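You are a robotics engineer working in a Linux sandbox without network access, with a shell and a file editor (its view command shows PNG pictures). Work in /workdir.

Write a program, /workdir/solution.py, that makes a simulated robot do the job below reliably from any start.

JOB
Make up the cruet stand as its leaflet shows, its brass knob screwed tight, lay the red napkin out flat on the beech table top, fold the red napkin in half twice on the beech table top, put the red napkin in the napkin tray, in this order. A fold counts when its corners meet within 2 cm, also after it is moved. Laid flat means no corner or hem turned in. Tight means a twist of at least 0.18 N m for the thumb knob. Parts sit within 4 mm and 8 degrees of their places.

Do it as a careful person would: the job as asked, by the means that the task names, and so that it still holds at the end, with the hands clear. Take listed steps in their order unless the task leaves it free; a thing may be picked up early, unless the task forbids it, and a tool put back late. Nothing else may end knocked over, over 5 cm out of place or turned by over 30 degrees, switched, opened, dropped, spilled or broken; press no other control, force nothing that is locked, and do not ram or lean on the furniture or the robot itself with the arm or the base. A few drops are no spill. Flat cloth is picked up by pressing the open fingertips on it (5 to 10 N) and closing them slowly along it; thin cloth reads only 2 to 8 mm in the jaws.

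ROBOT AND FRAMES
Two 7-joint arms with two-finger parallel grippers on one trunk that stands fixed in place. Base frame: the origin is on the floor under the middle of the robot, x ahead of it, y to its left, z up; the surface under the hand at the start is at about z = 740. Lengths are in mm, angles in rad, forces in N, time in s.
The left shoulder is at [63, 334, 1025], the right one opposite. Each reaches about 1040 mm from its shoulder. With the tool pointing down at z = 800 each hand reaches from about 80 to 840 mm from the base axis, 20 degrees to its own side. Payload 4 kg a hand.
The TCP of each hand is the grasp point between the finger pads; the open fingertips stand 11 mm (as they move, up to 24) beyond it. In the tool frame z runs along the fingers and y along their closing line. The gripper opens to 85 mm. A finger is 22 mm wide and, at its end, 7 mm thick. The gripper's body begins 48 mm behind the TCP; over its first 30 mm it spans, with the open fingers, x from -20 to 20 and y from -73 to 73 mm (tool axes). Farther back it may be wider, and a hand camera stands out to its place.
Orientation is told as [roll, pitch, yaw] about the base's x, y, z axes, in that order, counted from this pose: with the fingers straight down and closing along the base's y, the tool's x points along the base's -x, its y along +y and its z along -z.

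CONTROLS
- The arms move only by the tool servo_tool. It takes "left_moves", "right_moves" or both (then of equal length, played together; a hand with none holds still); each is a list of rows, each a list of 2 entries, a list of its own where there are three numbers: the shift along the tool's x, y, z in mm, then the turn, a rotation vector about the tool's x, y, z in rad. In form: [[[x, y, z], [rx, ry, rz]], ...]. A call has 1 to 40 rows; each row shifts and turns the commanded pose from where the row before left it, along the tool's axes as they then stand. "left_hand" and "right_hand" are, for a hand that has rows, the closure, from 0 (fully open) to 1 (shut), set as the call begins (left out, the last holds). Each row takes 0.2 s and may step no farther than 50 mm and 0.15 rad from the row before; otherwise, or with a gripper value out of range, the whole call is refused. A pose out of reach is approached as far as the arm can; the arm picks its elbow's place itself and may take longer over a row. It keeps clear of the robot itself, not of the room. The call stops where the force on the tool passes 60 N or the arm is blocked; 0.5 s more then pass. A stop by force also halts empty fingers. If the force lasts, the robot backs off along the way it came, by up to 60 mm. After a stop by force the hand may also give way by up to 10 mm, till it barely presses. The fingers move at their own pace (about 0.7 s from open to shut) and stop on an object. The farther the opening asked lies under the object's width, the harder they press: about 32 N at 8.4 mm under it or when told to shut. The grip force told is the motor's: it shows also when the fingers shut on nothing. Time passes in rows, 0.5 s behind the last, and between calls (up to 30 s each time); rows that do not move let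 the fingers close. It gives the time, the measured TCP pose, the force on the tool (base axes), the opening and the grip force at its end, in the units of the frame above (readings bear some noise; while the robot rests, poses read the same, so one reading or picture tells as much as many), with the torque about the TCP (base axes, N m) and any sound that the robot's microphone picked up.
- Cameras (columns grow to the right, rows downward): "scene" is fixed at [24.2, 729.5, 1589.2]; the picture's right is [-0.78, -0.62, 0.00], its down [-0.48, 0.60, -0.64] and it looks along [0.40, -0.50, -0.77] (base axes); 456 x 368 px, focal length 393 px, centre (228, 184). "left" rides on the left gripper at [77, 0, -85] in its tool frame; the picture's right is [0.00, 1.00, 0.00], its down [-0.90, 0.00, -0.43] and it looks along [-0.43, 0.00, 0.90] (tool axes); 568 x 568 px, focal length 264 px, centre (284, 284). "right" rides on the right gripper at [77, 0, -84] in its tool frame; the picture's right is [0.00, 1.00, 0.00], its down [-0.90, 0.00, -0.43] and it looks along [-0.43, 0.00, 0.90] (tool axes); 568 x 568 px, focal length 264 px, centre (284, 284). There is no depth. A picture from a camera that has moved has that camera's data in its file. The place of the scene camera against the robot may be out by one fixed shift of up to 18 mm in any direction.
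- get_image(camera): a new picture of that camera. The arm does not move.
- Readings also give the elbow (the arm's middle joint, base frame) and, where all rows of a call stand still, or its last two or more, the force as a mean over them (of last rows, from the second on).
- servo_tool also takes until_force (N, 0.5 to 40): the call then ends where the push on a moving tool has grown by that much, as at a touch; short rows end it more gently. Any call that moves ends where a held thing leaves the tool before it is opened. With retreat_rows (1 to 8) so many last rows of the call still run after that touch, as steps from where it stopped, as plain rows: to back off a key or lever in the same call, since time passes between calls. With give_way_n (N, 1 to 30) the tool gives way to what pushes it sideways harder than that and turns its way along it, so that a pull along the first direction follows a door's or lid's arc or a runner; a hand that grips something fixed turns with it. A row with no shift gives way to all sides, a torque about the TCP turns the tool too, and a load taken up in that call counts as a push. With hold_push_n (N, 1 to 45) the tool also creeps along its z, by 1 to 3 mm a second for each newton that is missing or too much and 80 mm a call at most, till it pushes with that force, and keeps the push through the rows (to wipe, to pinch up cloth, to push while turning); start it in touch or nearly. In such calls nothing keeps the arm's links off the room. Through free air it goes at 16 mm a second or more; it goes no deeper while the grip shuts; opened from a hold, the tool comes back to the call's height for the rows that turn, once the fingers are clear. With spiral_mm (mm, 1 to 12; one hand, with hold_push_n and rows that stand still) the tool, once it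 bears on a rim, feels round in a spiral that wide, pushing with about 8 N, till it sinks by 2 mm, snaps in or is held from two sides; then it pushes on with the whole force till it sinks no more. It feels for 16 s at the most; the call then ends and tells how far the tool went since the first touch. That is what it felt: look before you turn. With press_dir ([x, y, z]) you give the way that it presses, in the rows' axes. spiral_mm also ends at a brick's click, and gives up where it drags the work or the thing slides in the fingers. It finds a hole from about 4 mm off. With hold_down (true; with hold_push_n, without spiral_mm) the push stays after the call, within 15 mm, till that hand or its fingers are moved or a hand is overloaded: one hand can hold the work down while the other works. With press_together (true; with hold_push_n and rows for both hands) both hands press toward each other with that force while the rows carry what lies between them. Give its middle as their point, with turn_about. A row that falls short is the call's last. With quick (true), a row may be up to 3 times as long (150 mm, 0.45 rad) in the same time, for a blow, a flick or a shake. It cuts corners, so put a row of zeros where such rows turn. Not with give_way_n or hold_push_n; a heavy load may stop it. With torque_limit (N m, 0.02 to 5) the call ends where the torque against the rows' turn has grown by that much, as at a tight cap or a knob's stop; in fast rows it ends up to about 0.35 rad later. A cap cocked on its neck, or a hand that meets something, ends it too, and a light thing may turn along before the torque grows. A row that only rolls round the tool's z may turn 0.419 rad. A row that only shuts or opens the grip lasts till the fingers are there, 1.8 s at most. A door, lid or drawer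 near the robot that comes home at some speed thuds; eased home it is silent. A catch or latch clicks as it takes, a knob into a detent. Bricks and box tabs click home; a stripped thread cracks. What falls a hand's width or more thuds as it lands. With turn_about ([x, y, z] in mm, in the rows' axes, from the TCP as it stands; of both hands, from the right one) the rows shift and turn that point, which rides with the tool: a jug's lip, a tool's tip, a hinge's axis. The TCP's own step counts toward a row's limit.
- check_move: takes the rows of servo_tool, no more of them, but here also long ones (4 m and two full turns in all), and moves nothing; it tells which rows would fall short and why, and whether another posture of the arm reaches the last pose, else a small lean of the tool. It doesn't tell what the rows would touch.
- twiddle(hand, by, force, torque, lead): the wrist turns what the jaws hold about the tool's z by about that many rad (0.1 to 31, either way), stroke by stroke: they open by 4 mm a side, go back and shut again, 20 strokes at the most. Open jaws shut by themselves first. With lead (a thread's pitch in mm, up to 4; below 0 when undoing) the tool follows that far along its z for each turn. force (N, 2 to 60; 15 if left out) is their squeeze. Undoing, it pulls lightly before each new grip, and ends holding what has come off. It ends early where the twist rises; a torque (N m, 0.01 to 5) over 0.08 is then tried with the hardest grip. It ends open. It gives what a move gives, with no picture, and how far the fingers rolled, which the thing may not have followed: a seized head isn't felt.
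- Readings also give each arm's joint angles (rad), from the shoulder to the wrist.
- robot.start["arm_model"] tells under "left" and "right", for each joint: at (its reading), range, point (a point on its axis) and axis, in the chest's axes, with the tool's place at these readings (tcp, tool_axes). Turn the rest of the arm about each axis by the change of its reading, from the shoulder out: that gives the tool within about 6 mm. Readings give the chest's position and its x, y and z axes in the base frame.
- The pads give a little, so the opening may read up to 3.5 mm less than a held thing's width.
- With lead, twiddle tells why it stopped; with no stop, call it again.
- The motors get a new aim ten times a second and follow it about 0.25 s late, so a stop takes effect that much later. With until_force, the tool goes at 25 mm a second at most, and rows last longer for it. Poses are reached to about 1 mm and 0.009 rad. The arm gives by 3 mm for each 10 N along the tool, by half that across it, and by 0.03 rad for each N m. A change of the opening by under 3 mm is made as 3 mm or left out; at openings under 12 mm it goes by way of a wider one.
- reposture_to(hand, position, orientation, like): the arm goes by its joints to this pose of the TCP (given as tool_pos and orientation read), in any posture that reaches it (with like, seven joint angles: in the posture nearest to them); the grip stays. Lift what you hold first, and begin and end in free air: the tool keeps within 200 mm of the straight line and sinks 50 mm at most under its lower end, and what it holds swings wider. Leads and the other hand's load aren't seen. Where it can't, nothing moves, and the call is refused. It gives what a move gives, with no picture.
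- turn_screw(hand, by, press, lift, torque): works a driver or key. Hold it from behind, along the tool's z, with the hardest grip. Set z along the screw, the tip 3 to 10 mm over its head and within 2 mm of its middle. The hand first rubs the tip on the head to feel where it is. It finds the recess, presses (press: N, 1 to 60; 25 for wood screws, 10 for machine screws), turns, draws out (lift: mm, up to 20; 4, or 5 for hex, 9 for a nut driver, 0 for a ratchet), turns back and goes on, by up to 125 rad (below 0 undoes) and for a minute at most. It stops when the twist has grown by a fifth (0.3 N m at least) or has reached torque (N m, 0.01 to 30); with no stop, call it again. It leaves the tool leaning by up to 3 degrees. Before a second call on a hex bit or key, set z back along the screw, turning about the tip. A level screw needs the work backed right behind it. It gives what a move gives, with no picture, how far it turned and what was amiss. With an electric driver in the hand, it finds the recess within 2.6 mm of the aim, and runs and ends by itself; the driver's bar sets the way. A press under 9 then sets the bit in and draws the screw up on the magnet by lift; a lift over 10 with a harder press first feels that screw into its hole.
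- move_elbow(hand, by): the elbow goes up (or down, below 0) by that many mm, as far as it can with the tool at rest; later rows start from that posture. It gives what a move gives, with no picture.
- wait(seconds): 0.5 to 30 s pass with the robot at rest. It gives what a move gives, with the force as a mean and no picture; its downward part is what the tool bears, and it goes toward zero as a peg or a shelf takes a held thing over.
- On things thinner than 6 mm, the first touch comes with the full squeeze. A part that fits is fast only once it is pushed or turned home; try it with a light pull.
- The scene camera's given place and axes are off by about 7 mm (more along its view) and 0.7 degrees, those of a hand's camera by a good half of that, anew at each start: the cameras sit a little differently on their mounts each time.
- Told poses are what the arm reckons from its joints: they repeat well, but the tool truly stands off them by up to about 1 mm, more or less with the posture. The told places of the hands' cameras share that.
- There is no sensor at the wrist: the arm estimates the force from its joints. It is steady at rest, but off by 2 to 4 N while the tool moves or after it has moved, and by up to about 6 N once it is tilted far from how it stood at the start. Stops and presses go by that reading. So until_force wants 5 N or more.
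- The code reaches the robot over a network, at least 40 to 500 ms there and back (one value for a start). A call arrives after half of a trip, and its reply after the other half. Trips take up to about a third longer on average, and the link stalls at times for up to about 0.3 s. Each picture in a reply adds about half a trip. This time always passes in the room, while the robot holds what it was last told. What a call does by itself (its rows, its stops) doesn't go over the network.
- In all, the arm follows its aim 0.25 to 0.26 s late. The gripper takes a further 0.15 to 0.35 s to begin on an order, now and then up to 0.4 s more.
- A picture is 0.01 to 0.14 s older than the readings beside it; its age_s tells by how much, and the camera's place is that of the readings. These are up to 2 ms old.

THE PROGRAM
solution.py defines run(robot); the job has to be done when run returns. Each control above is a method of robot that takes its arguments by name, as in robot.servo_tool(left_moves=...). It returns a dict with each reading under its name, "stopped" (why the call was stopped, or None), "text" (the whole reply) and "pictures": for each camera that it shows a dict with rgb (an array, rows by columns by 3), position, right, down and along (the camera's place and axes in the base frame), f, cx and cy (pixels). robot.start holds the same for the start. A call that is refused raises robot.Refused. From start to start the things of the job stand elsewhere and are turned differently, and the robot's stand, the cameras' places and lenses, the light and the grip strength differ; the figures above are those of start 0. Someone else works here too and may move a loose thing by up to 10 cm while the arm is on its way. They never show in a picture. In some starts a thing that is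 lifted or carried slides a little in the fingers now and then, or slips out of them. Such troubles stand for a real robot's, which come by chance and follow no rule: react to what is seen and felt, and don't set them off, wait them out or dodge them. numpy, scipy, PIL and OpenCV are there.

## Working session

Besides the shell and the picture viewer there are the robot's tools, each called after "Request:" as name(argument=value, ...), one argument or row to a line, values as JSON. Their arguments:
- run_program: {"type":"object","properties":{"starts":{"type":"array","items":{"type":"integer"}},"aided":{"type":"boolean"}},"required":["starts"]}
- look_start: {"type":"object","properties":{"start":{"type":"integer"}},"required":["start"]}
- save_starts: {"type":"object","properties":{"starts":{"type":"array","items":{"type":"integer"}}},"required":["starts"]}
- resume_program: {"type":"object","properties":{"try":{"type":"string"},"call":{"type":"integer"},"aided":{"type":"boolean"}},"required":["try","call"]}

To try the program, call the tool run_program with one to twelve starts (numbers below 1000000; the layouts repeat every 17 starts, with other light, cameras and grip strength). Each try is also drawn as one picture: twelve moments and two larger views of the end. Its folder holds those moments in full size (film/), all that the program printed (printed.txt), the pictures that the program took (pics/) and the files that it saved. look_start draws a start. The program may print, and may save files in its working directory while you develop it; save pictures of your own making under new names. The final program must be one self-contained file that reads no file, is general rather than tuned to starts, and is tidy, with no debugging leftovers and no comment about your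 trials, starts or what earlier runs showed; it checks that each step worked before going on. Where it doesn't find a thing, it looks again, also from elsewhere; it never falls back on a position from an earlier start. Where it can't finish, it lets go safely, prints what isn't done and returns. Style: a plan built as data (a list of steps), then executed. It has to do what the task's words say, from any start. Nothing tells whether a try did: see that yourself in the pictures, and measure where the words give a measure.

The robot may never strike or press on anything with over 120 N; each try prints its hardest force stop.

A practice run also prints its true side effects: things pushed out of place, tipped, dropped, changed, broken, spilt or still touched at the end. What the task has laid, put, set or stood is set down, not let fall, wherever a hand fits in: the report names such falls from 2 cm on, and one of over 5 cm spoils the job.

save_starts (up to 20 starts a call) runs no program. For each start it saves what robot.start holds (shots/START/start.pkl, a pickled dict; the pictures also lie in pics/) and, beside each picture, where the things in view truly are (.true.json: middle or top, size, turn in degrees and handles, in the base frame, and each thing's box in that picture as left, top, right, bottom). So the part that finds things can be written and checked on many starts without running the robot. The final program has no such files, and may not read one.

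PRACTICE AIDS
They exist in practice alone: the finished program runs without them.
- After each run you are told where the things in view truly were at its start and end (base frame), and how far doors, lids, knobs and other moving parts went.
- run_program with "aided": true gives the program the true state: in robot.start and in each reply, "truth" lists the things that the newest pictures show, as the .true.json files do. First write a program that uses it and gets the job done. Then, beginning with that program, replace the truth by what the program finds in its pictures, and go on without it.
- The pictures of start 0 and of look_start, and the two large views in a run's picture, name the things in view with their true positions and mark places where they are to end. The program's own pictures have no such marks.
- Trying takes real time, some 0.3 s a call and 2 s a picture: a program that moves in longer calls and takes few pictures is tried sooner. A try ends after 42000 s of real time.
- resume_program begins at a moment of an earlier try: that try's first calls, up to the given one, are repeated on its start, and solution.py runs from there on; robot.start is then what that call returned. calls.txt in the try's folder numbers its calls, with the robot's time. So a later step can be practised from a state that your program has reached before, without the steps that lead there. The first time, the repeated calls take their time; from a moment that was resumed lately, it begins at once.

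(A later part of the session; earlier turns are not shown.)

```bash
cd /workdir && cat src/f_cloth.py src/g_napkin.py
```

```text
# ---------------------------------------------------------------- seeing the napkin

SIDE, LYING = 318.0, TABLE + 1


def across(way):
    """The level direction to the left of another."""
    return np.cross(UP, unit(at(way, 0)))


def disc(radius):
    return cv2.getStructuringElement(cv2.MORPH_ELLIPSE, (2 * radius + 1,) * 2)


class Cloth:
    """The napkin as some views show it: mapped from straight above, a millimetre to a cell."""

    def __init__(self, views, middle, half=330, level=LYING):
        self.views, self.level = views, level
        self.origin = at(middle, level) - [half, half, 0]
        self.plane = self.origin + mesh(np.arange(2 * half), np.arange(2 * half), 0)
        red = (mean_tint(views, "red", self.plane) > 0).astype(np.uint8)
        labels, count = ndimage.label(cv2.morphologyEx(red, cv2.MORPH_CLOSE, disc(9)))
        sizes = np.bincount(labels.ravel(), minlength=2)[1:]
        if sizes.max() < 2500:
            raise Failed("the napkin was not found")
        self.mask = ndimage.binary_fill_holes(labels == sizes.argmax() + 1)
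        self.area, self.middle = float(self.mask.sum()), self.plane[self.mask].mean(0)
        border = max(cv2.findContours(self.mask.astype(np.uint8), cv2.RETR_EXTERNAL, cv2.CHAIN_APPROX_NONE)[0], key=len)
        self.outline = self.plane[border[:, 0, 1], border[:, 0, 0]]

    def covers(self, points):
        return pick(self.mask.astype(np.float32), (points - self.origin)[..., 1::-1]) > 0.5

    def paleness(self, points):
        """From 0 on the red ground to 1 on a stripe."""
        seen = sum(view.sees(points) for view in self.views)
        redness = sum(pick(view.colours()[..., 1], view.project(points)) * view.sees(points) for view in self.views)
        return np.clip((0.65 - redness / np.maximum(seen, 1e-3)) / 0.5, 0, 1) * (seen > 0.9) * self.covers(points)

    def on_stripe(self, point, way, reach=24):
        """The nearest point on a stripe that runs about along `way` near a point."""
        offsets = np.arange(-reach, reach + 0.1, 0.5)
        patch = at(point, self.level) + offsets[:, None, None] * across(way) + np.arange(-9, 10)[:, None] * unit(at(way, 0))
        profile = ndimage.gaussian_filter1d(np.median(self.paleness(patch), 1), 5)
        if np.ptp(profile) < 0.2:
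            raise Failed("the napkin's middle stripe cannot be made out")
        return at(point, self.level) + offsets[profile.argmax()] * across(way)

    def edge(self, point, way):
        """Where the cloth ends, going from a point on it along `way`."""
        line = at(point, self.level) + np.outer(np.arange(0, 400, 0.5), unit(at(way, 0)))
        return line[np.argmin(self.covers(line))]

    def tip(self, way):
        """The point of the outline that lies farthest along a direction."""
        return self.outline[np.argmax(self.outline @ way)]

    def corner(self, first, second):
        """Where the two edges meet that face these directions; a curled tip does not count."""
        tip, normals, levels = self.tip(first + second), [], []
        for facing, other in ((first, second), (second, first)):
            lines = tip - np.arange(14, 62, 2)[:, None, None] * other - np.arange(-25, 25, 0.5)[:, None] * facing
            covered = self.covers(lines)
            rim = lines[np.arange(len(lines)), covered.argmax(1)]
            rim = rim[covered.any(1) & ~covered[:, 0] & (sum(view.sees(rim + 4 * facing) for view in self.views) > 0.9)]
            if len(rim) < 10:
                return tip
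            slope, level = np.polyfit(rim @ other, rim @ facing, 1)
            normals.append((facing - slope * other)[:2])
            levels.append(level)
        return at(np.linalg.solve(normals, levels), self.level)


# ---------------------------------------------------------------- handling the napkin

SIDES = {"left": 1, "right": -1}
INSET, BITE, LEAN = 21.0, 51.0, 0.55


def tips_at(point, axes, opening=0.0):
    """The pose that puts the fingertips at a point."""
    return np.asarray(point, float) - axes[:, 2] * tip_reach(opening), axes


def stance(anchors, outward, axes, inner, outer, height=0.0, tilt=0.0):
    """Poses and opening that put the pads so far outward of {hand: anchor}, the outer finger raised by a tilt."""
    opening, lean = outer - inner, turn(across(outward) * -tilt)
    offset = outward * (inner + opening / 2 * np.cos(tilt)) + UP * (height + (opening / 2 + 7) * abs(np.sin(tilt)))
    return {h: tips_at(point + offset, lean @ axes[h], opening) for h, point in anchors.items()}, opening


class Napkin:
    """Spreading, folding and stowing the napkin."""

    def __init__(self, place):
        self.place, self.body = place, place.body
        self.spot = None

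    def tips(self, hand):
        position, axes = self.body.pose(hand)
        return position + axes[:, 2] * tip_reach(self.body.width(hand))

    def reaching(self, hand, point, axes, opening=0.0):
        """The pose with the fingertips at a point, leaned as far as it takes to reach there."""
        axes = self.body.leaning(hand, tips_at(point, axes, opening)[0], axes, 0.985)
        return tips_at(point, axes, opening)

    def lead(self, points, axes, opening=0.0, step=20.0, **options):
        """Move the fingertips of one hand or both straight to {hand: point}."""
        return self.body.move({h: self.reaching(h, p, axes[h], opening) for h, p in points.items()}, step, **options)

    def hover(self, poses, opening):
        """Bring the hands, from their own sides, to poses just above the cloth."""
        body, middle = self.body, np.mean([p for p, _ in poses.values()], 0)
        for hand, (position, axes) in sorted(poses.items(), reverse=True):
            self.place.travel(hand, at(position + 50 * unit(position - middle), CLEAR), axes, opening=opening)
        body.move({h: self.reaching(h, at(p, TABLE + 70), r) for h, (p, r) in poses.items()}, opening=dict.fromkeys(poses, opening))
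        body.move(poses, step=30)
        for hand, pose in poses.items():
            body.settle(hand, *pose, 1.0)

    def assume(self, poses, opening, step=45.0):
        self.body.move(poses, step, opening=dict.fromkeys(poses, opening))

    def bear(self, stances, force):
        """Press down on the cloth in the first stance, and keep pressing while the fingers go through the others."""
        body = self.body
        for (last, _), (poses, opening) in zip([stances[0], *stances], stances):
            rows = 7 if poses is last else 3
            body.play({h: [(at(p, body.aim[h][0][2] + min(p[2] - last[h][0][2], 0)), r)] * rows for h, (p, r) in poses.items()},
                      dict.fromkeys(poses, opening), hold_push_n=force)
            body.aim.update({hand: body.pose(hand) for hand in poses})
            DEV(self, f"w{opening:.0f}", 2)

    def scoop(self, edges, outward, axes, bite, layers):
        """Take all layers at {hand: point of an edge}: one finger pins them `bite` mm in, the other sweeps the edge up."""
        edges = {h: at(p, TABLE + 7 + 2 * layers) for h, p in edges.items()}
        openings = [*np.linspace(bite + 5, 18, round((bite - 4) / 8.5)), 2 + 2 * layers]
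        stances = [stance(edges, outward, axes, -bite, w - bite, tilt=-0.75 * max(layers, 2) / (max(w, 18) + 7)) for w in openings]
        self.hover(*stances[0])
        self.bear([*stances[:-1], (stances[-1][0], 0)], 7)

    def pinch(self, points, closing, axes):
        """Gather the cloth at {hand: point} between the fingertips."""
        poses, opening = stance({h: at(p, TABLE + 9) for h, p in points.items()}, closing, axes, -24, 24)
        self.hover(poses, opening)
        self.bear([(poses, opening), (poses, 0)], 6.5)

    def release(self, hands, outward, level):
        """Let go of a scooped edge, then pin the cloth with one finger and stroke its ridge flat with the other."""
        held, axes = {h: at(self.tips(h), level) for h in hands}, {h: self.body.aim[h][1] for h in hands}
        for *shape, step in ((-15, 15, 9, 0, 4), (-15, 15, 26, 0, 20), (-38, 12, 26, 0, 8), (-38, 12, 4, 0.36, 20)):
            self.assume(*stance(held, outward, axes, *shape), step)
        strokes = ((12, 0.36), (12, 0.25), (7, 0.125), (2, 0), (12, 0), (22, 0), (32, 0))
        self.bear([stance(held, outward, axes, -38, outer, tilt=tilt) for outer, tilt in strokes], 6)
        self.assume(*stance(held, outward, axes, -38, 32, 70))

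    def facing(self, line):
        """Tool axes for two hands side by side along a line from the right one to the left, cameras outward."""
        return {h: down(bearing(-s * line)) for h, s in SIDES.items()}

    def carry(self, middle, line, span, height, step=25.0, lean=0.0):
        """Bring the fingertips of both hands onto a line; hands one behind the other lean to their own sides."""
        splay = 0.13 * abs(line[0]) * (span < 200)
        axes = {h: turn(lean * line - [SIDES[h] * splay, 0, 0]) @ r for h, r in self.facing(line).items()}
        self.lead({h: at(middle + s * span / 2 * line, height) for h, s in SIDES.items()}, axes, step=step)

    def take_end(self, cloth, outward, layers):
        """Scoop up the end that faces `outward` by its corners."""
        side = across(outward) * np.sign(across(outward).sum())
        corners = {h: cloth.corner(outward, s * side) for h, s in SIDES.items()}
        line = unit(corners["left"] - corners["right"])
        outward = across(line) * np.sign(across(line) @ outward)
        grips = {h: cloth.edge(corners[h] - s * INSET * line - 25 * outward, outward) for h, s in SIDES.items()}
        self.scoop(grips, outward, self.facing(line), BITE, layers)
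        return line, -outward

    def halve(self, cloth, goal, way):
        """Lift the napkin by its middle stripe and draw it down along `way`, so that its hems end at `goal`."""
        side = across(way)
        middles = {h: (cloth.corner(way, s * side) + cloth.corner(-way, s * side)) / 2 for h, s in SIDES.items()}
        line = unit(middles["left"] - middles["right"])
        points = {h: cloth.on_stripe(middles[h] - s * 28 * line, line) for h, s in SIDES.items()}
        print("middles", middles, points)
        self.pinch(points, across(line), self.facing(line))
        DEV(self, "scooped")
        middle, span, hang = np.mean(list(points.values()), 0), apart(*points.values()), SIDE / 2 - 20
        self.carry(middle, line, span, TABLE + hang + 20)
        DEV(self, "up")
        for along, height in ((-50, hang + 20), (40, hang - 14), (hang - 22, 26), (hang - 10, 16)):
            self.carry(goal + along * way, side, span, TABLE + height, 20)
            DEV(self, f"a{along}")
        self.carry(goal + hang * way, side, span, TABLE + 14, lean=LEAN)
        DEV(self, "down")
        self.assume(self.body.aim, 24)
        DEV(self, "opened")
        self.body.move({h: (self.body.aim[h][0] + 50 * way + 45 * UP, None) for h in HANDS}, 15)

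    def fold(self, cloth, outward, layers, goal, way):
        """Hang the napkin by one end, lay its free half along `way` from `goal`, and bring the held end back over it."""
        line, inward = self.take_end(cloth, outward, layers)
        DEV(self, "scooped")
        start = [self.tips(hand) for hand in HANDS]
        middle, span, free = np.mean(start, 0), apart(*start), SIDE - BITE
        self.carry(middle + 15 * inward, line, span, TABLE + 40)
        self.carry(middle + 130 * inward, line, span, TABLE + free + 15, 30)
        DEV(self, "up")
        line = across(way) * np.sign(across(way) @ line)
        for along, height in ((-45, free + 15), (50, free - 14), (215, 92), (160, 100), (105, 72)):
            self.carry(goal + along * way, line, span, TABLE + height)
            DEV(self, f"a{along}", 1 if along == 105 else 2)
        level = TABLE + 2 * layers
        ends = {h: Cloth([self.place.look(h)], goal + s * span / 2 * line, 130, level).corner(-way, s * line)
                for h, s in SIDES.items()}
        print("ends", [e[:2].round().tolist() for e in ends.values()])
        line = unit(ends["left"] - ends["right"])
        way = across(line) * np.sign(across(line) @ way)
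        middle = (ends["left"] + ends["right"]) / 2 + (23 + 10 * layers) * way
        self.carry(middle + 14 * way, line, span, level + 36)
        self.carry(middle, line, span, level + 9, 10)
        DEV(self, "down")
        self.release(HANDS, -way, level)

    def part(self):
        """Raise both hands off the cloth and draw each to its own side."""
        body = self.body
        here = {hand: body.aim[hand][0] for hand in HANDS}
        if apart(*here.values()) < 330:
            away = unit(at(here["left"] - here["right"], 0))
            for rise, spread in ((CLEAR + 20, 20 * away), (CLEAR + 60, 40 * away + [0, 110, 0])):
                goals = {h: at(here[h] + s * spread, max(here[h][2], rise)) for h, s in SIDES.items()}
                body.move({h: (p, body.leaning(h, p, body.aim[h][1], 0.985)) for h, p in goals.items()})

    def survey(self):
        """Look down on the work spot with the right hand, the left one out of the way."""
        self.part()
        self.place.park("left")
        return Cloth([self.place.view_from("right", at(self.spot, 1040), TOOL_DOWN)], self.spot)

    def stow(self, cloth, tray):
        """Draw the folded napkin by its spine over the tray's rim, low, so that its layers stay together."""
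        outward, axes = np.array([0.0, -1.0, 0.0]), {"right": TOOL_DOWN}
        self.scoop({"right": cloth.edge(cloth.middle, outward)}, outward, axes, 66, 4)
        DEV(self, "scooped")
        start = self.tips("right")
        for point in (start + [0, -25, 30], at(tray + [0, 160, 0], 800), at(tray + [0, 50, 0], 805),
                      at(tray + [0, -25, 0], 790), at(tray + [0, -35, 0], 757)):
            self.lead({"right": point}, axes)
            DEV(self, "drag")
        self.body.jaws("right", 40)
        self.body.shift("right", 100 * UP)
```

```bash
cd /workdir && cat src/b_vision.py src/d_place.py src/z_dev.py exp/cl.py exp/g14.py exp/g12.py mk.sh sh.sh cm.sh
```

```text
# ---------------------------------------------------------------- cameras

TABLE = 740.0
ENDLESS = 9.0

# Bounds on log brightness, log red/green and log green/blue, each counted from the beech top's.
TINTS = {
    "beech": ((-0.9, 0.6), (-0.07, 0.075), (-0.10, 0.11)),
    "blue": ((-1.0, 0.3), (-0.50, -0.25), (-0.65, -0.37)),
    "grey": ((-0.9, 0.1), (-0.23, -0.07), (-0.37, -0.15)),
    "white": ((-0.7, ENDLESS), (-0.22, -0.02), (-0.33, -0.09)),
    "steel": ((-0.7, ENDLESS), (-0.24, -0.04), (-0.36, -0.12)),
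    "black": ((-ENDLESS, -0.5), (-0.35, 0.075), (-0.50, 0.12)),
    "yellow": ((-1.7, ENDLESS), (-0.04, 0.40), (0.25, ENDLESS)),
    "green": ((-2.0, 0.2), (-ENDLESS, -0.12), (-0.08, 0.45)),
    "brown": ((-1.4, -0.2), (0.06, 0.30), (-0.08, 0.32)),
    "red": ((-ENDLESS, ENDLESS), (0.36, ENDLESS), (-0.50, -0.02)),
    "hole": ((-ENDLESS, -1.15), (-ENDLESS, ENDLESS), (-ENDLESS, ENDLESS)),
}
TINT_SOFTNESS = np.array([0.2, 0.03, 0.06])

# Edges of one open fingertip in the tool frame, each with its brighter side on the right.
FINGER_EDGES = (((11, 44.1, -26), (11, 44.1, 3)), ((11, 49.4, -6), (11, 49.4, -24)),
                ((7, 42.5, 9.2), (-7, 42.5, 9.2)), ((-10.5, 42.5, 1), (-10.5, 42.5, -16)))
MOUNT_SPREAD = np.array([4.0, 4.0, 7.0, 0.007, 0.007, 0.007])


def pick(image, pixels, outside=0.0):
    """Values of an image at (column, row) positions."""
    return ndimage.map_coordinates(image, [pixels[..., 1], pixels[..., 0]], order=1, cval=outside)


def mesh(xs, ys, z):
    return np.stack(np.broadcast_arrays(np.asarray(xs, float)[:, None], np.asarray(ys, float)[None], float(z)), -1)


def ring(count):
    angles = np.arange(count) * 2 * np.pi / count
    return np.stack([np.cos(angles), np.sin(angles), 0 * angles], 1)


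def hand_boxes(opening):
    """The gripper as boxes (lowest corner, highest corner) in the tool frame."""
    gap, tip = opening / 2, tip_reach(opening)
    finger = [((-11, gap, tip - 8), (11, gap + 7.5, tip)), ((-11, gap, tip - 30), (11, gap + 12, tip - 8)),
              ((-14, gap, tip - 48), (14, gap + 22, tip - 30))]
    mirrored = [((low[0], -high[1], low[2]), (high[0], -low[1], high[2])) for low, high in finger]
    wide = 62 + 0.13 * opening
    rest = [((-20, -wide + 14, -48), (20, -gap, tip - 48)), ((-20, gap, -48), (20, wide - 14, tip - 48)),
            ((-20, -wide, -78), (20, wide, -48)), ((-44, -wide, -110), (44, wide, -78)),
            ((-48, -48, -300), (48, 48, -110)), ((40, -26, -125), (100, 26, -70))]
    return np.array(finger + mirrored + rest, float)


def clearance(position, axes, opening, cloud):
    """The least distance between the gripper in this pose and a cloud of points."""
    boxes, local = hand_boxes(opening), (cloud - position) @ axes
    gaps = np.maximum(np.maximum(boxes[:, :1] - local, local - boxes[:, 1:]), 0)
    return float(np.linalg.norm(gaps, axis=2).min())


def droop(axes, opening):
    """How far the gripper's lowest corner hangs under the TCP."""
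    return float(-(hand_boxes(opening) * axes[2]).min(1).sum(1).min())


class Eye:
    """What has been learnt about a hand camera: how it sits on its mount and how it renders beech."""

    def __init__(self):
        self.mount = np.zeros(6)
        self.beech = None


class View:
    """One picture from a hand camera."""

    def __init__(self, picture, eye, tool, opening):
        self.eye, self.tool, self.opening = eye, tool, opening
        self.focal, self.middle = picture["f"], np.array([picture["cx"], picture["cy"]]) - 0.5
        axes = np.array([picture["right"], picture["down"], picture["along"]], float).T
        self.told = np.array(picture["position"], float), Rotation.from_matrix(axes).as_matrix()
        rgb = np.asarray(picture["rgb"], np.float32)
        self.light = np.log(rgb.mean(2) + 10)
        logs = np.log(cv2.GaussianBlur(rgb, (0, 0), 0.6) + 6)
        self.logs = np.dstack([logs.mean(2), logs[..., 0] - logs[..., 1], logs[..., 1] - logs[..., 2]])
        self.channels = np.array([self.light, 1.5 * self.logs[..., 1], self.logs[..., 2]])
        self.cache = {}

    def camera(self, mount=None):
        mount = self.eye.mount if mount is None else mount
        return self.told[0] + self.told[1] @ mount[:3], self.told[1] @ turn(mount[3:])

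    def project(self, points, mount=None):
        position, axes = self.camera(mount)
        local = (points - position) @ axes
        return local[..., :2] / np.maximum(local[..., 2:], 1.0) * self.focal + self.middle

    def from_tool(self, points):
        return self.tool[0] + np.asarray(points, float) @ self.tool[1].T

    def clear(self):
        """1 where the picture is not taken up by the gripper."""
        if "clear" not in self.cache:
            mask = self.cache["clear"] = np.ones(self.light.shape, np.float32)
            for low, high in hand_boxes(self.opening)[:-2]:
                corners = np.array(list(itertools.product(*zip(low - 1.5, high + 1.5))))
                corners[:, 0] = np.minimum(corners[:, 0], 30)
                pixels = np.clip(self.project(self.from_tool(corners)), -2000, 2000)
                cv2.fillConvexPoly(mask, cv2.convexHull(pixels.astype(np.int32)), 0)
            mask[int(0.8 * len(mask)):] = 0
        return self.cache["clear"]

    def colours(self):
        """Log brightness, red/green and green/blue, counted from the beech top's."""
        if "colours" not in self.cache:
            colours = self.cache["colours"] = self.logs - self.eye.beech
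            beech = (np.abs(colours) < [0.9, 0.04, 0.06]).all(2) & (self.clear() > 0)
            if beech.sum() > 5000:
                colours[..., 0] -= np.median(colours[beech, 0])
        return self.cache["colours"]

    def tint(self, name):
        """From -1 where a pixel surely lacks this tint to 1 where it has it; 0 behind the gripper."""
        if name not in self.cache:
            low, high = np.array(TINTS[name]).T
            margin = np.minimum(self.colours() - low, high - self.colours()) / TINT_SOFTNESS
            self.cache[name] = (np.clip(margin.min(2), -1, 1) * self.clear()).astype(np.float32)
        return self.cache[name]

    def tint_at(self, name, points):
        return pick(self.tint(name), self.project(points))

    def sees(self, points):
        return pick(self.clear(), self.project(points))

    def contour(self, points, tangents, mount=None, coloured=False):
        """An edge in the picture, for fit_edges."""
        image = self.channels if coloured else self.light
        return image, self.project(points, mount), self.project(points + 0.3 * tangents, mount)


def mean_tint(views, name, points):
    seen = sum(view.sees(points) for view in views)
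    return sum(view.tint_at(name, points) for view in views) / np.maximum(seen, 1.0)


def right_of(pixels, ahead):
    along = ahead - pixels
    along /= np.maximum(np.linalg.norm(along, axis=-1, keepdims=True), 1e-9)
    return np.stack([-along[..., 1], along[..., 0]], -1)


def find_edges(image, pixels, ahead, reach):
    """The steepest edge near each point of a contour: its place, the normal, and whether it is there at all.

    In a grey image only a rise to the right counts; in a stack of channels any change does."""
    normals, steps = right_of(pixels, ahead), np.arange(-reach - 1.5, reach + 1.6, 0.125)
    lines = pixels[:, None] + normals[:, None] * steps[:, None]

    def slope(channel):
        profile = sum(pick(channel, lines + side * normals[:, None, ::-1] * [1, -1], np.nan) for side in (-1, 0, 1))
        return np.nan_to_num(ndimage.gaussian_filter1d(profile / 3, 6, axis=1, order=1)[:, 12:-12] * 8)

    rise = slope(image) if image.ndim == 2 else np.linalg.norm([slope(channel) for channel in image], axis=0)
    return pixels + normals * steps[12:-12][rise.argmax(1), None], normals, rise.max(1) > 0.04


def fit_edges(contours, guess, spread, reaches):
    """Parameters that lay contours(parameters) on the pictures' edges, and how many of their points then fit."""
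    guess = best = np.array(guess, float)
    for reach in reaches:
        edges = [find_edges(*contour, reach) for contour in contours(best)]

        def gaps(trial):
            return np.concatenate([((contour[1] - place) * normal).sum(1)[found]
                                   for contour, (place, normal, found) in zip(contours(trial), edges)])

        def misses(trial):
            scale = max(reach / 5, 0.5)
            sizes = gaps(trial) / scale
            return np.r_[(trial - guess) / spread, scale * np.sign(sizes) * np.sqrt(np.log1p(sizes ** 2))]

        best = guess + spread * optimize.least_squares(lambda x: misses(guess + spread * x), (best - guess) / spread,
                                                       ftol=1e-5).x
    return best, int((np.abs(gaps(best)) < 0.8).sum())


def finger_contour(views):
    """The open fingertips as a function of the mount, in the median of these pictures."""
    image, view = np.median([view.light for view in views], 0), views[0]
    lines = [(np.array(a) * [1, side, 1], np.array(b) * [1, side, 1], side)
             for a, b in FINGER_EDGES for side in (1, -1)]
    points = view.from_tool(np.vstack([np.linspace(a, b, 12) for a, b, _ in lines]))
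    tangents = np.repeat([unit(b - a) * side for a, b, side in lines], 12, 0) @ view.tool[1].T
    return lambda mount: (image, *view.contour(points, tangents, mount)[1:])


def calibrate(eye, views):
    """Learn a camera's mount from its own fingertips, and its colour of beech, from views of the table."""
    contour = finger_contour(views)
    image = cv2.GaussianBlur(contour(np.zeros(6))[0], (0, 0), 1.2)

    def contrast(mount):
        _, pixels, ahead = contour(mount)
        across = 2 * right_of(pixels, ahead)
        return np.clip(pick(image, pixels + across) - pick(image, pixels - across), -0.4, 0.4).sum()

    sideways, forward = np.arange(-9, 9.1, 1.5), np.arange(-18, 18.1, 3.0)
    rough = max((np.r_[shift, 0, 0, 0] for shift in itertools.product(sideways, sideways, forward)), key=contrast)
    eye.mount, fitting = fit_edges(lambda mount: [contour(mount)], rough, MOUNT_SPREAD, (5, 3, 2))
    if fitting < 48:
        raise Failed("the camera does not show the fingertips clearly")
    samples = np.vstack([view.logs[20:300:4, 80:-80:4].reshape(-1, 3) for view in views])
    woody = samples[(samples[:, 1] > 0.04) & (samples[:, 1] < 0.3) & (samples[:, 2] > 0.06) & (samples[:, 2] < 0.5)]
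    eye.beech = np.median(woody, 0)
    eye.beech = np.median(woody[(np.abs(woody - eye.beech) < [0.5, 0.05, 0.08]).all(1)], 0)


# ---------------------------------------------------------------- the workplace

CLEAR = ROD_TOP + 24
PARKED = {"left": np.array([400.0, 420.0, 1080.0]), "right": np.array([400.0, -420.0, 1080.0])}


class Workplace:
    """The robot at the table: looking, and crossing the table above all that stands on it."""

    def __init__(self, robot):
        self.body = Body(robot)
        self.eyes = {hand: Eye() for hand in HANDS}
        self.table = None

    def look(self, hand):
        picture = self.body.call("get_image", camera=hand)["pictures"][hand]
        return View(picture, self.eyes[hand], self.body.pose(hand), self.body.width(hand))

    def travel(self, hand, position, axes, level=CLEAR + 14, opening=None, then=()):
        """Rise to a level and cross to above a position; the hand turns only well back from the leaflet."""
        body = self.body
        here, start_axes = body.aim[hand]
        start, end = at(here, max(here[2], level)), at(position, max(position[2], level))

        def kept_back(point):
            limit = self.table.leaflet_foot - 40 + 0.37 * (point[2] - 900) if self.table else np.inf
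            return np.r_[min(point[0], limit), point[1:]] if point[2] < 1040 else point

        for point, wanted, crossing in ((start, start_axes, False), (kept_back(start), start_axes, False),
                                        (kept_back(end), axes, True), (end, axes, False)):
            if crossing or np.linalg.norm(point - body.aim[hand][0]) > 1:
                body.go(hand, point, body.leaning(hand, point, wanted, 0.985), unwind=crossing,
                        opening=opening if crossing else None, then=[(position, axes), *then])

    def view_from(self, hand, position, axes):
        self.travel(hand, position, axes, opening=FULL_OPENING)
        return self.look(hand)

    def lower(self, hand, position, axes, force=10):
        """Go down to a pose, feeling for things in the way."""
        for _ in range(3):
            before = self.body.pose(hand)[0]
            if not self.body.go(hand, position, axes, step=20, until_force=force):
                return
            if np.linalg.norm(self.body.pose(hand)[0] - before) < 6:
                break
        raise Failed(f"something is in the way of the {hand} hand")

    def withdraw(self, hand):
        """Raise an empty hand clear of the table, whatever posture it was left in."""
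        position = self.body.aim[hand][0]
        try:
            self.travel(hand, position, self.body.aim[hand][1], CLEAR + 60)
            self.travel(hand, position, TOOL_DOWN, CLEAR + 60, opening=FULL_OPENING)
        except OutOfReach:
            self.body.untangle(hand)

    def park(self, hand):
        self.travel(hand, PARKED[hand], TOOL_DOWN)

# ---- development aids
import time as _time, json as _json, pickle as _pickle, os as _os
_call=Body.call
_n=[0]
def log(*a):
    with open('log.txt','a') as f: _print(*a,file=f)
import builtins as _b
_print=_b.print
def _logged(self,control,**a):
    t=_time.time(); r=_call(self,control,**a); _n[0]+=1
    hs=[h for h in HANDS if h+'_moves' in a or a.get('hand')==h]
    if control=='get_image':
        if SAVE_PICS:
            c=dict(r['pictures'][a['camera']]); c['png']=cv2.imencode('.png',c.pop('rgb'))[1]
            with open('data.pkl','ab') as f: _pickle.dump(dict(n=_n[0],cam=a['camera'],pic=c,truth=r.get('truth'),tag=TAG[0],now={k:v for k,v in self.now.items() if k.startswith(('left_','right_'))}),f)
        n=[t for t in (r.get('truth') or []) if t['name']=='red napkin']
        if DEV_LOG: log(f'#{_n[0]}   pic',a['camera'],*([n[0].get('own_corners'),n[0].get('lies_open')] if n else []))
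        return r
    extra={k:str(v)[:150] for k,v in r.items() if not k.startswith(('left_','right_','chest','left joints','right joints','stopped')) and k not in('text','truth','pictures','time_s')}
    if DEV_LOG and 'time_s' in r: log(f"#{_n[0]} {r['time_s']} {control[:5]}",*[f"{h[0].upper()}{len(a.get(h+'_moves',[]))} {np.round(r[h+'_tool_pos'],1).tolist()} {np.round(r[h+'_orientation'],2).tolist()} q{np.round(r[h+'_joint angles'][3:],1).tolist()} F{np.round(r[h+'_wrist_force']).astype(int).tolist()} w{r[h+'_grip_width']} g{r[h+'_grip_force']}" for h in hs],(r['stopped'] or '')[:75],f'[{_time.time()-t:.0f}s]',extra or '')
    return r
DEV_LOG=True
SAVE_PICS=True
TAG=['']
Body.call=_logged
_init=Body.__init__
def _init2(self,robot):
    if 'arm_model' not in robot.start:
        robot.start['arm_model']=_pickle.load(open('/workdir/shots/0/start.pkl','rb'))['arm_model']
    if 'left_tool_pos' not in robot.start: robot.start.update(robot.wait(seconds=0.5))
    _init(self,robot)
Body.__init__=_init2
def thing(b,name):
    for t in b.now.get('truth') or []:
        if t['name']==name and 'centre' in t: return t
def pic(b,c): return b.call('get_image',camera=c)['pictures'][c]
def DEV(*a): pass
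# dev cloth helpers
KN={}
def nap(b):
    t=thing(b,'red napkin')
    if t: KN['red napkin']=t
    return KN.get('red napkin')
def corners(b): return np.array(nap(b)['own_corners'])
def ortho(p,c,half=260,mm=1.0,z=741):
    n=int(2*half/mm); g=(np.arange(n)-n/2+.5)*mm
    P=np.stack([c[0]-g[:,None]+0*g[None],c[1]-g[None]+0*g[:,None],np.full((n,n),z)],-1)-np.array(p['position'])
    d=P@np.array(p['along']); u=p['cx']-.5+p['f']*(P@np.array(p['right']))/d; v=p['cy']-.5+p['f']*(P@np.array(p['down']))/d
    return cv2.remap(np.ascontiguousarray(p['rgb']),u.astype(np.float32),v.astype(np.float32),cv2.INTER_CUBIC)
_s=[0]
def save(im,name):
    _s[0]+=1; cv2.imwrite(f's{_s[0]:02d}_{name}.png',im[:,:,::-1])
def snap(b,name,cam='scene',c=(520,60)):
    p=pic(b,cam); im=p['rgb']
    if cam=='scene':
        v=at(c,830)-p['position']; u=int(p['cx']+p['f']*(v@p['right'])/(v@p['along'])); w=int(p['cy']+p['f']*(v@p['down'])/(v@p['along']))
        im=cv2.resize(cv2.copyMakeBorder(im,130,130,130,130,0)[w:w+260,u:u+260],(520,520),interpolation=cv2.INTER_CUBIC)
    save(im,name)
def park(b,h):
    s=1 if h=='left' else -1
    return at([400,s*400],1080),down(0)
def top(b,name,c,h='right'):
    o='left' if h=='right' else 'right'
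    p=np.array([min(c[0]-10,600),c[1],1075.0])
    b.move({x:(at(b.aim[x][0],max(b.aim[x][0][2],930)),b.leaning(x,at(b.aim[x][0],max(b.aim[x][0][2],930)),b.aim[x][1])) for x in HANDS})
    if b.aim[o][0][2]<1000: b.go(o,at([min(b.aim[o][0][0],520),b.aim[o][0][1]+(150 if o=='left' else -150)],1000))
    b.move({o:(park(b,o)[0],b.aim[o][1])}); b.go(h,p,b.leaning(h,p,down(0)),opening=85,unwind=True)
    q=pic(b,h); im=ortho(q,c); C=corners(b)
    for i,k in enumerate(C):
        u=(int(260+c[1]-k[1]),int(260+c[0]-k[0])); cv2.circle(im,u,3,(0,255,255),-1); cv2.putText(im,str(i),(u[0]+4,u[1]-4),0,.5,(0,255,255),1)
    cv2.putText(im,f"{name} {nap(b)['lies_open']}",(4,510),0,.5,(0,255,0),1)
    save(im,name); print(name,'call',_n[0],'open',nap(b)['lies_open'],C.astype(int).tolist(),'sides',[int(np.linalg.norm(C[i]-C[i-1])) for i in range(4)],'diag',[int(np.linalg.norm(C[i]-C[i+2])) for i in (0,1)])
    return C
def tips(p,R,op=0):
    return np.array(p,float)-R[:,2]*tip_reach(op)+UP*11*abs(R[2,0])
def paxes(b,h,p,closing,prefer=None):
    best=None
    for yaw in (closing+np.pi/2,closing-np.pi/2):
        for lean in sorted(np.arange(-0.7,0.71,0.05),key=abs):
            R=down(yaw,lean)
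            if b.arms[h].stretch(tips(at(p,800),R),R)<0.97: break
        q=b.foresee(h,[(tips(at(p,760),R),R)])[0]
        cost=max(abs(wrap(q[6]))-2.2,0)*3+(0 if prefer is None else -np.cos(yaw-prefer))+(lean<-0.5)*3
        if best is None or cost<best[0]: best=(cost,R)
    return best[1]
def pinch(b,pts,R,op=48,F=6,z=741):
    b.move({h:(tips(at(p,860),R[h],op),b.leaning(h,tips(at(p,860),R[h],op),R[h],0.985)) for h,p in pts.items()},opening={h:op for h in pts},unwind=True)
    b.move({h:(tips(at(p,z+8),R[h],op),R[h]) for h,p in pts.items()},step=30)
    for h,p in pts.items(): b.settle(h,tips(at(p,z+8),R[h],op),R[h],1.0)
    b.play({h:[b.aim[h]]*6 for h in pts},hold_push_n=F)
    b.play({h:[b.aim[h]]*3 for h in pts},{h:0 for h in pts},hold_push_n=F)
    for h in pts: b.aim[h]=b.pose(h)
    b.play({h:[b.aim[h]] for h in pts},{h:0 for h in pts})
    print('pinched',[(h,b.width(h)) for h in pts])
def unpinch(b,hs,op=48,F=5):
    b.play({h:[b.aim[h]]*5 for h in hs},hold_push_n=F)
    b.play({h:[b.aim[h]]*3 for h in hs},{h:op for h in hs},hold_push_n=F)
    for h in hs: b.aim[h]=b.pose(h)
def rise(b,hs,by,step=20): b.move({h:(b.aim[h][0]+UP*by,None) for h in hs},step=step)
def both(b,x,yc,z,sep,Y,lean=0,**k):
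    G={}
    for h,s in zip(HANDS,(1,-1)):
        R=down(Y[h],lean,0); p=np.array([x,yc+s*sep/2,z]); R=b.leaning(h,p-24*R[:,2],R,0.98); G[h]=(p-24*R[:,2],R)
    return b.move(G,**k)
def tipsep(b): return float(np.linalg.norm((b.pose('left')[0]+24*b.pose('left')[1][:,2])-(b.pose('right')[0]+24*b.pose('right')[1][:,2])))
def yaw_of(R): return bearing(R[:,1])-np.pi/2
def stroke(b,pts,ways,R,F=5,op=0,rows=8):
    b.move({h:(tips(at(p,860),R[h],op),b.leaning(h,tips(at(p,860),R[h],op),R[h],0.985)) for h,p in pts.items()},opening={h:op for h in pts},unwind=True)
    b.move({h:(tips(at(p,749),R[h],op),R[h]) for h,p in pts.items()},step=30)
    b.play({h:[b.aim[h]]*6 for h in pts},hold_push_n=F)
    for h in pts: b.aim[h]=b.pose(h)
    b.play({h:glide(b.aim[h],(b.aim[h][0]+ways[h],b.aim[h][1]),rows) for h in pts},hold_push_n=F)
    for h in pts: b.aim[h]=b.pose(h)
def show(b,n): pic(b,'scene'); C=corners(b); print(n,C.astype(int).tolist(),'gaps',[int(np.linalg.norm(C[i]-C[j])) for i,j in ((0,1),(2,3),(0,3),(1,2),(0,2),(1,3))]); return C
def one(b,h,p,R,**k): return b.go(h,np.array(p,float)-24*R[:,2],R,**k)
def duo(b,mid,ang,sep,R0,ang0,**k):
    """tips on a line through mid at heading ang (right -> left)"""
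    G={}
    for h,s in zip(HANDS,(1,-1)):
        R=turn(UP*(ang-ang0))@R0[h]; G[h]=(tips(np.array(mid,float)+s*sep/2*heading(ang),R),R)
    return b.move(G,**k)
def tipxy(b,h): return b.pose(h)[0]+24*b.pose(h)[1][:,2]
def lay_line(b,mid,n,ang,sep,R,path,step=18):
    for s,z in path: duo(b,at(mid+n*s,z),ang,sep,R,ang,step=step)
_play=Body.play
def _play2(self,*a,**k):
    try: return _play(self,*a,**k)
    except Failed as e:
        if 'left the tool' not in str(e): raise
        print('(left the tool)'); return False
Body.play=_play2
def close_look(b,h,name,p,yaw=None,z=860,half=90):
    R=down(yaw if yaw is not None else 0.0); b.go(h,at(p,z),R,opening=85,unwind=True); q=pic(b,h)
    save(ortho(q,p,half,half/260),name); return q
def workplace(robot,s=0):
    w=Workplace(robot)
    for h in HANDS:
        st=_pickle.load(open(f'/workdir/shots/{s}/start.pkl','rb')); ax=Rotation.from_euler('xyz',st[h+'_orientation']).as_matrix()@TOOL_DOWN
        calibrate(w.eyes[h],[View(st['pictures'][h],w.eyes[h],(np.array(st[h+'_tool_pos']),ax),85)])
    return w,w.body
def hover(b,pts,R,op,z=749):
    b.move({h:(tips(at(p,860),R[h],op),b.leaning(h,tips(at(p,860),R[h],op),R[h],0.985)) for h,p in pts.items()},opening={h:op for h in pts},unwind=True)
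    b.move({h:(tips(at(p,z),R[h],op),R[h]) for h,p in pts.items()},step=30)
    for h,p in pts.items(): b.settle(h,tips(at(p,z),R[h],op),R[h],1.0)
def nip(b,hs,F=8):
    b.play({h:[b.aim[h]]*6 for h in hs},hold_push_n=F)
    b.play({h:[b.aim[h]]*3 for h in hs},{h:0 for h in hs},hold_push_n=F)
    for h in hs: b.aim[h]=b.pose(h)
    b.play({h:[b.aim[h]] for h in hs},{h:0 for h in hs})
    print('pinched',[(h,b.width(h)) for h in hs])
def scoop(b,edges,inward,R0,op=50,steps=(42,34,26,18),F=6,dh=1.5,out=4,tag=None,z0=860):
    """outer pad starts `out` outside the edge; inner finger stays put"""
    def pose(h,w,z):
        R=turn(np.cross(inward,UP)*dh/(max(w,14)+7))@R0[h]
        return tips(at(edges[h]+inward*(op-out-w/2),z),R,w),R
    hs=list(edges)
    b.move({h:pose(h,op,z0) for h in hs},opening={h:op for h in hs},unwind=True)
    b.move({h:pose(h,op,749) for h in hs},step=30)
    for h in hs: b.settle(h,*pose(h,op,749),1.0)
    b.play({h:[b.aim[h]]*6 for h in hs},hold_push_n=F)
    if tag: snap(b,'on',tag)
    for w in steps:
        P={}
        for h in hs:
            b.aim[h]=b.pose(h); p,R=pose(h,w,741); P[h]=[(at(p,b.aim[h][0][2]),R)]*3
        b.play(P,{h:w for h in hs},hold_push_n=F)
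    for h in hs: b.aim[h]=b.pose(h)
    b.play({h:[b.aim[h]]*3 for h in hs},{h:0 for h in hs},hold_push_n=F)
    for h in hs: b.aim[h]=b.pose(h)
    b.play({h:[b.aim[h]] for h in hs},{h:0 for h in hs}); print('scooped',[(h,b.width(h)) for h in hs])
    if tag: snap(b,'shut',tag)
def carry(b,T,R0,n,way,step=18):
    """way: (s along n, z, lean of the tips toward n)"""
    for s,z,lean in way:
        G={}
        for h in T:
            R=turn(np.cross(n,UP)*lean)@R0[h]; G[h]=(at(T[h]+n*s,z)-24*R[:,2],R)
        b.move(G,step=step)
def gaps(b,n):
    C=corners(b); print(f'{n:8s}',C.astype(int).tolist(),'gaps',[int(np.linalg.norm(C[i]-C[j])) for i,j in ((0,1),(2,3),(0,3),(1,2),(0,2),(1,3))])
def DEV(nk,tag):
    b=nk.body
    for h in DEVCAMS.get(tag,''): snap(b,tag+h,{'l':'left','r':'right','s':'scene'}[h])
    if not DEVCAMS.get(tag): pic(b,'scene')
    gaps(b,tag); print('   tips',[(nk.tips(h).round().astype(int).tolist(),b.width(h)) for h in HANDS])
DEVCAMS={}
def look(nk,name):
    cl=nk.survey(); b=nk.body; p=b.now['pictures']['right']; C=corners(b); c=cl.middle; half=max(110,np.abs(cl.outline-c).max()+25)
    im=ortho(p,c,half,half/260)
    for i,k in enumerate(C):
        u=(int(260+(c[1]-k[1])*260/half),int(260+(c[0]-k[0])*260/half)); cv2.circle(im,u,3,(0,255,255),-1); cv2.putText(im,str(i),(u[0]+4,u[1]-4),0,.5,(0,255,255),1)
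    save(im,name); gaps(b,name); print('   call',_n[0],'t',b.now['time_s'],'open',nap(b)['lies_open'],'area',round(cl.area/SIDE**2,3)); return cl
def shove(b,frm,to,z=790):
    R=down(0); b.go('left',at(b.aim['left'][0],max(b.aim['left'][0][2],920))); b.go('left',at(frm,920),R,opening=60,unwind=True); b.go('left',at(frm,z)); b.jaws('left',0); b.go('left',at(frm,910)); b.go('left',at(to,910)); b.go('left',at(to,z+1),step=30); b.jaws('left',60); b.go('left',at(to,920))
def rel(b,n,shot=True):
    if shot: pic(b,'scene')
    C=corners(b); o=np.argsort(C[:,2]) if not hasattr(rel,'o') else rel.o; rel.o=o
    print(f'{n:8s}',C[0].astype(int).tolist(),(C[1:]-C[0]).astype(int).tolist(),'spread',int(max(np.linalg.norm(p-q) for p in C for q in C)))
def DEV(nk,tag):
    b=nk.body
    for h in DEVCAMS.get(tag,''): snap(b,tag+h,{'l':'left','r':'right','s':'scene'}[h],*([(458,-200)] if h=='s' else []))
    rel(b,tag,not DEVCAMS.get(tag))
def scoop2(nk,edges,inward,axes,ops,F=6,dh=1.5,out=4,rise=0,each=None):
    b=nk.body
    def poses(w):
        k=(ops[0]-w)/(ops[0]-ops[-1]); d=dh-rise*min(1,k*2.5)
        lean=turn(across(inward)*-d/(w+7))
        return {h:tips_at(at(p+inward*(ops[0]-out-w/2),TABLE+9+8),lean@axes[h],w) for h,p in edges.items()}
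    def press(P,rows,w=None):
        b.play({h:[(at(p,b.aim[h][0][2]),r)]*rows for h,(p,r) in P.items()},None if w is None else dict.fromkeys(P,w),hold_push_n=F)
        b.aim.update({h:b.pose(h) for h in P})
    nk.hover(poses(ops[0]),ops[0]); press(poses(ops[0]),9)
    if each: DEV(nk,f'w{ops[0]}')
    for w in ops[1:]:
        press(poses(w),2,w)
        if each: DEV(nk,f'w{w}')
    press(poses(ops[-1]),3,0)
def DEV(nk,tag):
    b=nk.body
    for h in DEVCAMS.get(tag,''): snap(b,tag+h,{'l':'left','r':'right','s':'scene'}[h],*([(458,-200)] if h=='s' else []))
    if not DEVCAMS.get(tag): pic(b,'scene')
    C=corners(b)
    if max(np.linalg.norm(p-q) for p in C for q in C)<70: rel(b,tag,False)
    else: print(f'{tag:8s}',C.astype(int).tolist())
    if tag in ('scooped','down'): print('   tips',[(nk.tips(h).round().astype(int).tolist(),b.width(h)) for h in HANDS])
def pat(nk,h,p,F=10,op=0):
    b=nk.body; R=down(0); nk.hover({h:tips_at(at(p,765),R,op)},op); nk.press({h:b.aim[h]},10,force=F); DEV(nk,'pressed'); rise(b,[h],60); DEV(nk,'patted')
VERB=[1]
def DEV(nk,tag,level=1):
    b=nk.body
    if level>VERB[0] and tag not in DEVCAMS: return
    for h in DEVCAMS.get(tag,''): snap(b,tag+h,{'l':'left','r':'right','s':'scene'}[h],*([(458,-200)] if h=='s' else []))
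    if not DEVCAMS.get(tag): pic(b,'scene')
    C=corners(b)
    if max(np.linalg.norm(p-q) for p in C for q in C)<70: rel(b,tag,False)
    else: print(f'{tag:8s}',C.astype(int).tolist())
    if tag in ('scooped','down'): print('   tips',[(nk.tips(h).round().astype(int).tolist(),b.width(h)) for h in HANDS])
DEVCAMS.update(scooped='lr',down='lr')
def run(robot):
    w,b=workplace(robot); nk=Napkin(w); X,Y=np.eye(3)[:2]
    nk.spot=np.array([480.,110,741]); cl=nk.survey()
    nk.halve(cl,np.array([380.,75,741]),X)
    nk.spot=np.array([460.,80,741]); cl=look(nk,'fold1')
    nk.fold(cl,Y,2,np.array([460.,170,741]),-Y)
    nk.spot=np.array([460.,90,741]); cl=look(nk,'fold2'); rel(b,'end',False)
def run(robot):
    w,b=workplace(robot); nk=Napkin(w); X,Y=np.eye(3)[:2]
    nk.spot=np.array([480.,110,741]); cl=nk.survey()
    way=heading(0.25)
    nk.fold(cl,-X,1,np.array([400.,60,741]),way)
    nk.spot=np.array([480.,80,741]); cl=look(nk,'fold1')
    nk.fold(cl,across(way),2,np.array([460.,170,741]),-Y)
    nk.spot=np.array([460.,90,741]); cl=look(nk,'fold2'); rel(b,'end',False)
    nk.stow(cl,np.array([458.,-220,745]))
    nk.spot=np.array([458.,-220,745]); cl=look(nk,'tray'); rel(b,'end',False)
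#!/bin/bash
cd /workdir; cat src/[a-y]_*.py src/z_dev.py "$@" > solution.py; python3 -m py_compile solution.py
#!/bin/bash
rm -f /workdir/v/a.png
# sh.sh run cols scale : montage of s??_*.png of the latest (or given) run
cd /workdir; r=${3:-$(ls -d runs/* | tail -1)}; python3 m.py v/a.png ${1:-4} ${2:-0.7} $r/s[0-9]*.png
#!/bin/bash
# cropped montage of the hand views of the latest run, left row over right row: cm.sh cols scale
cd /workdir; rm -f v/a.png; d=$(ls -d runs/*/ | tail -1)
python3 m.py v/a.png $1 $2 $(for p in $d/s??_*l.png $d/s??_*r.png; do [ -f $p ] && echo $p@164,190,404,390; done)
```

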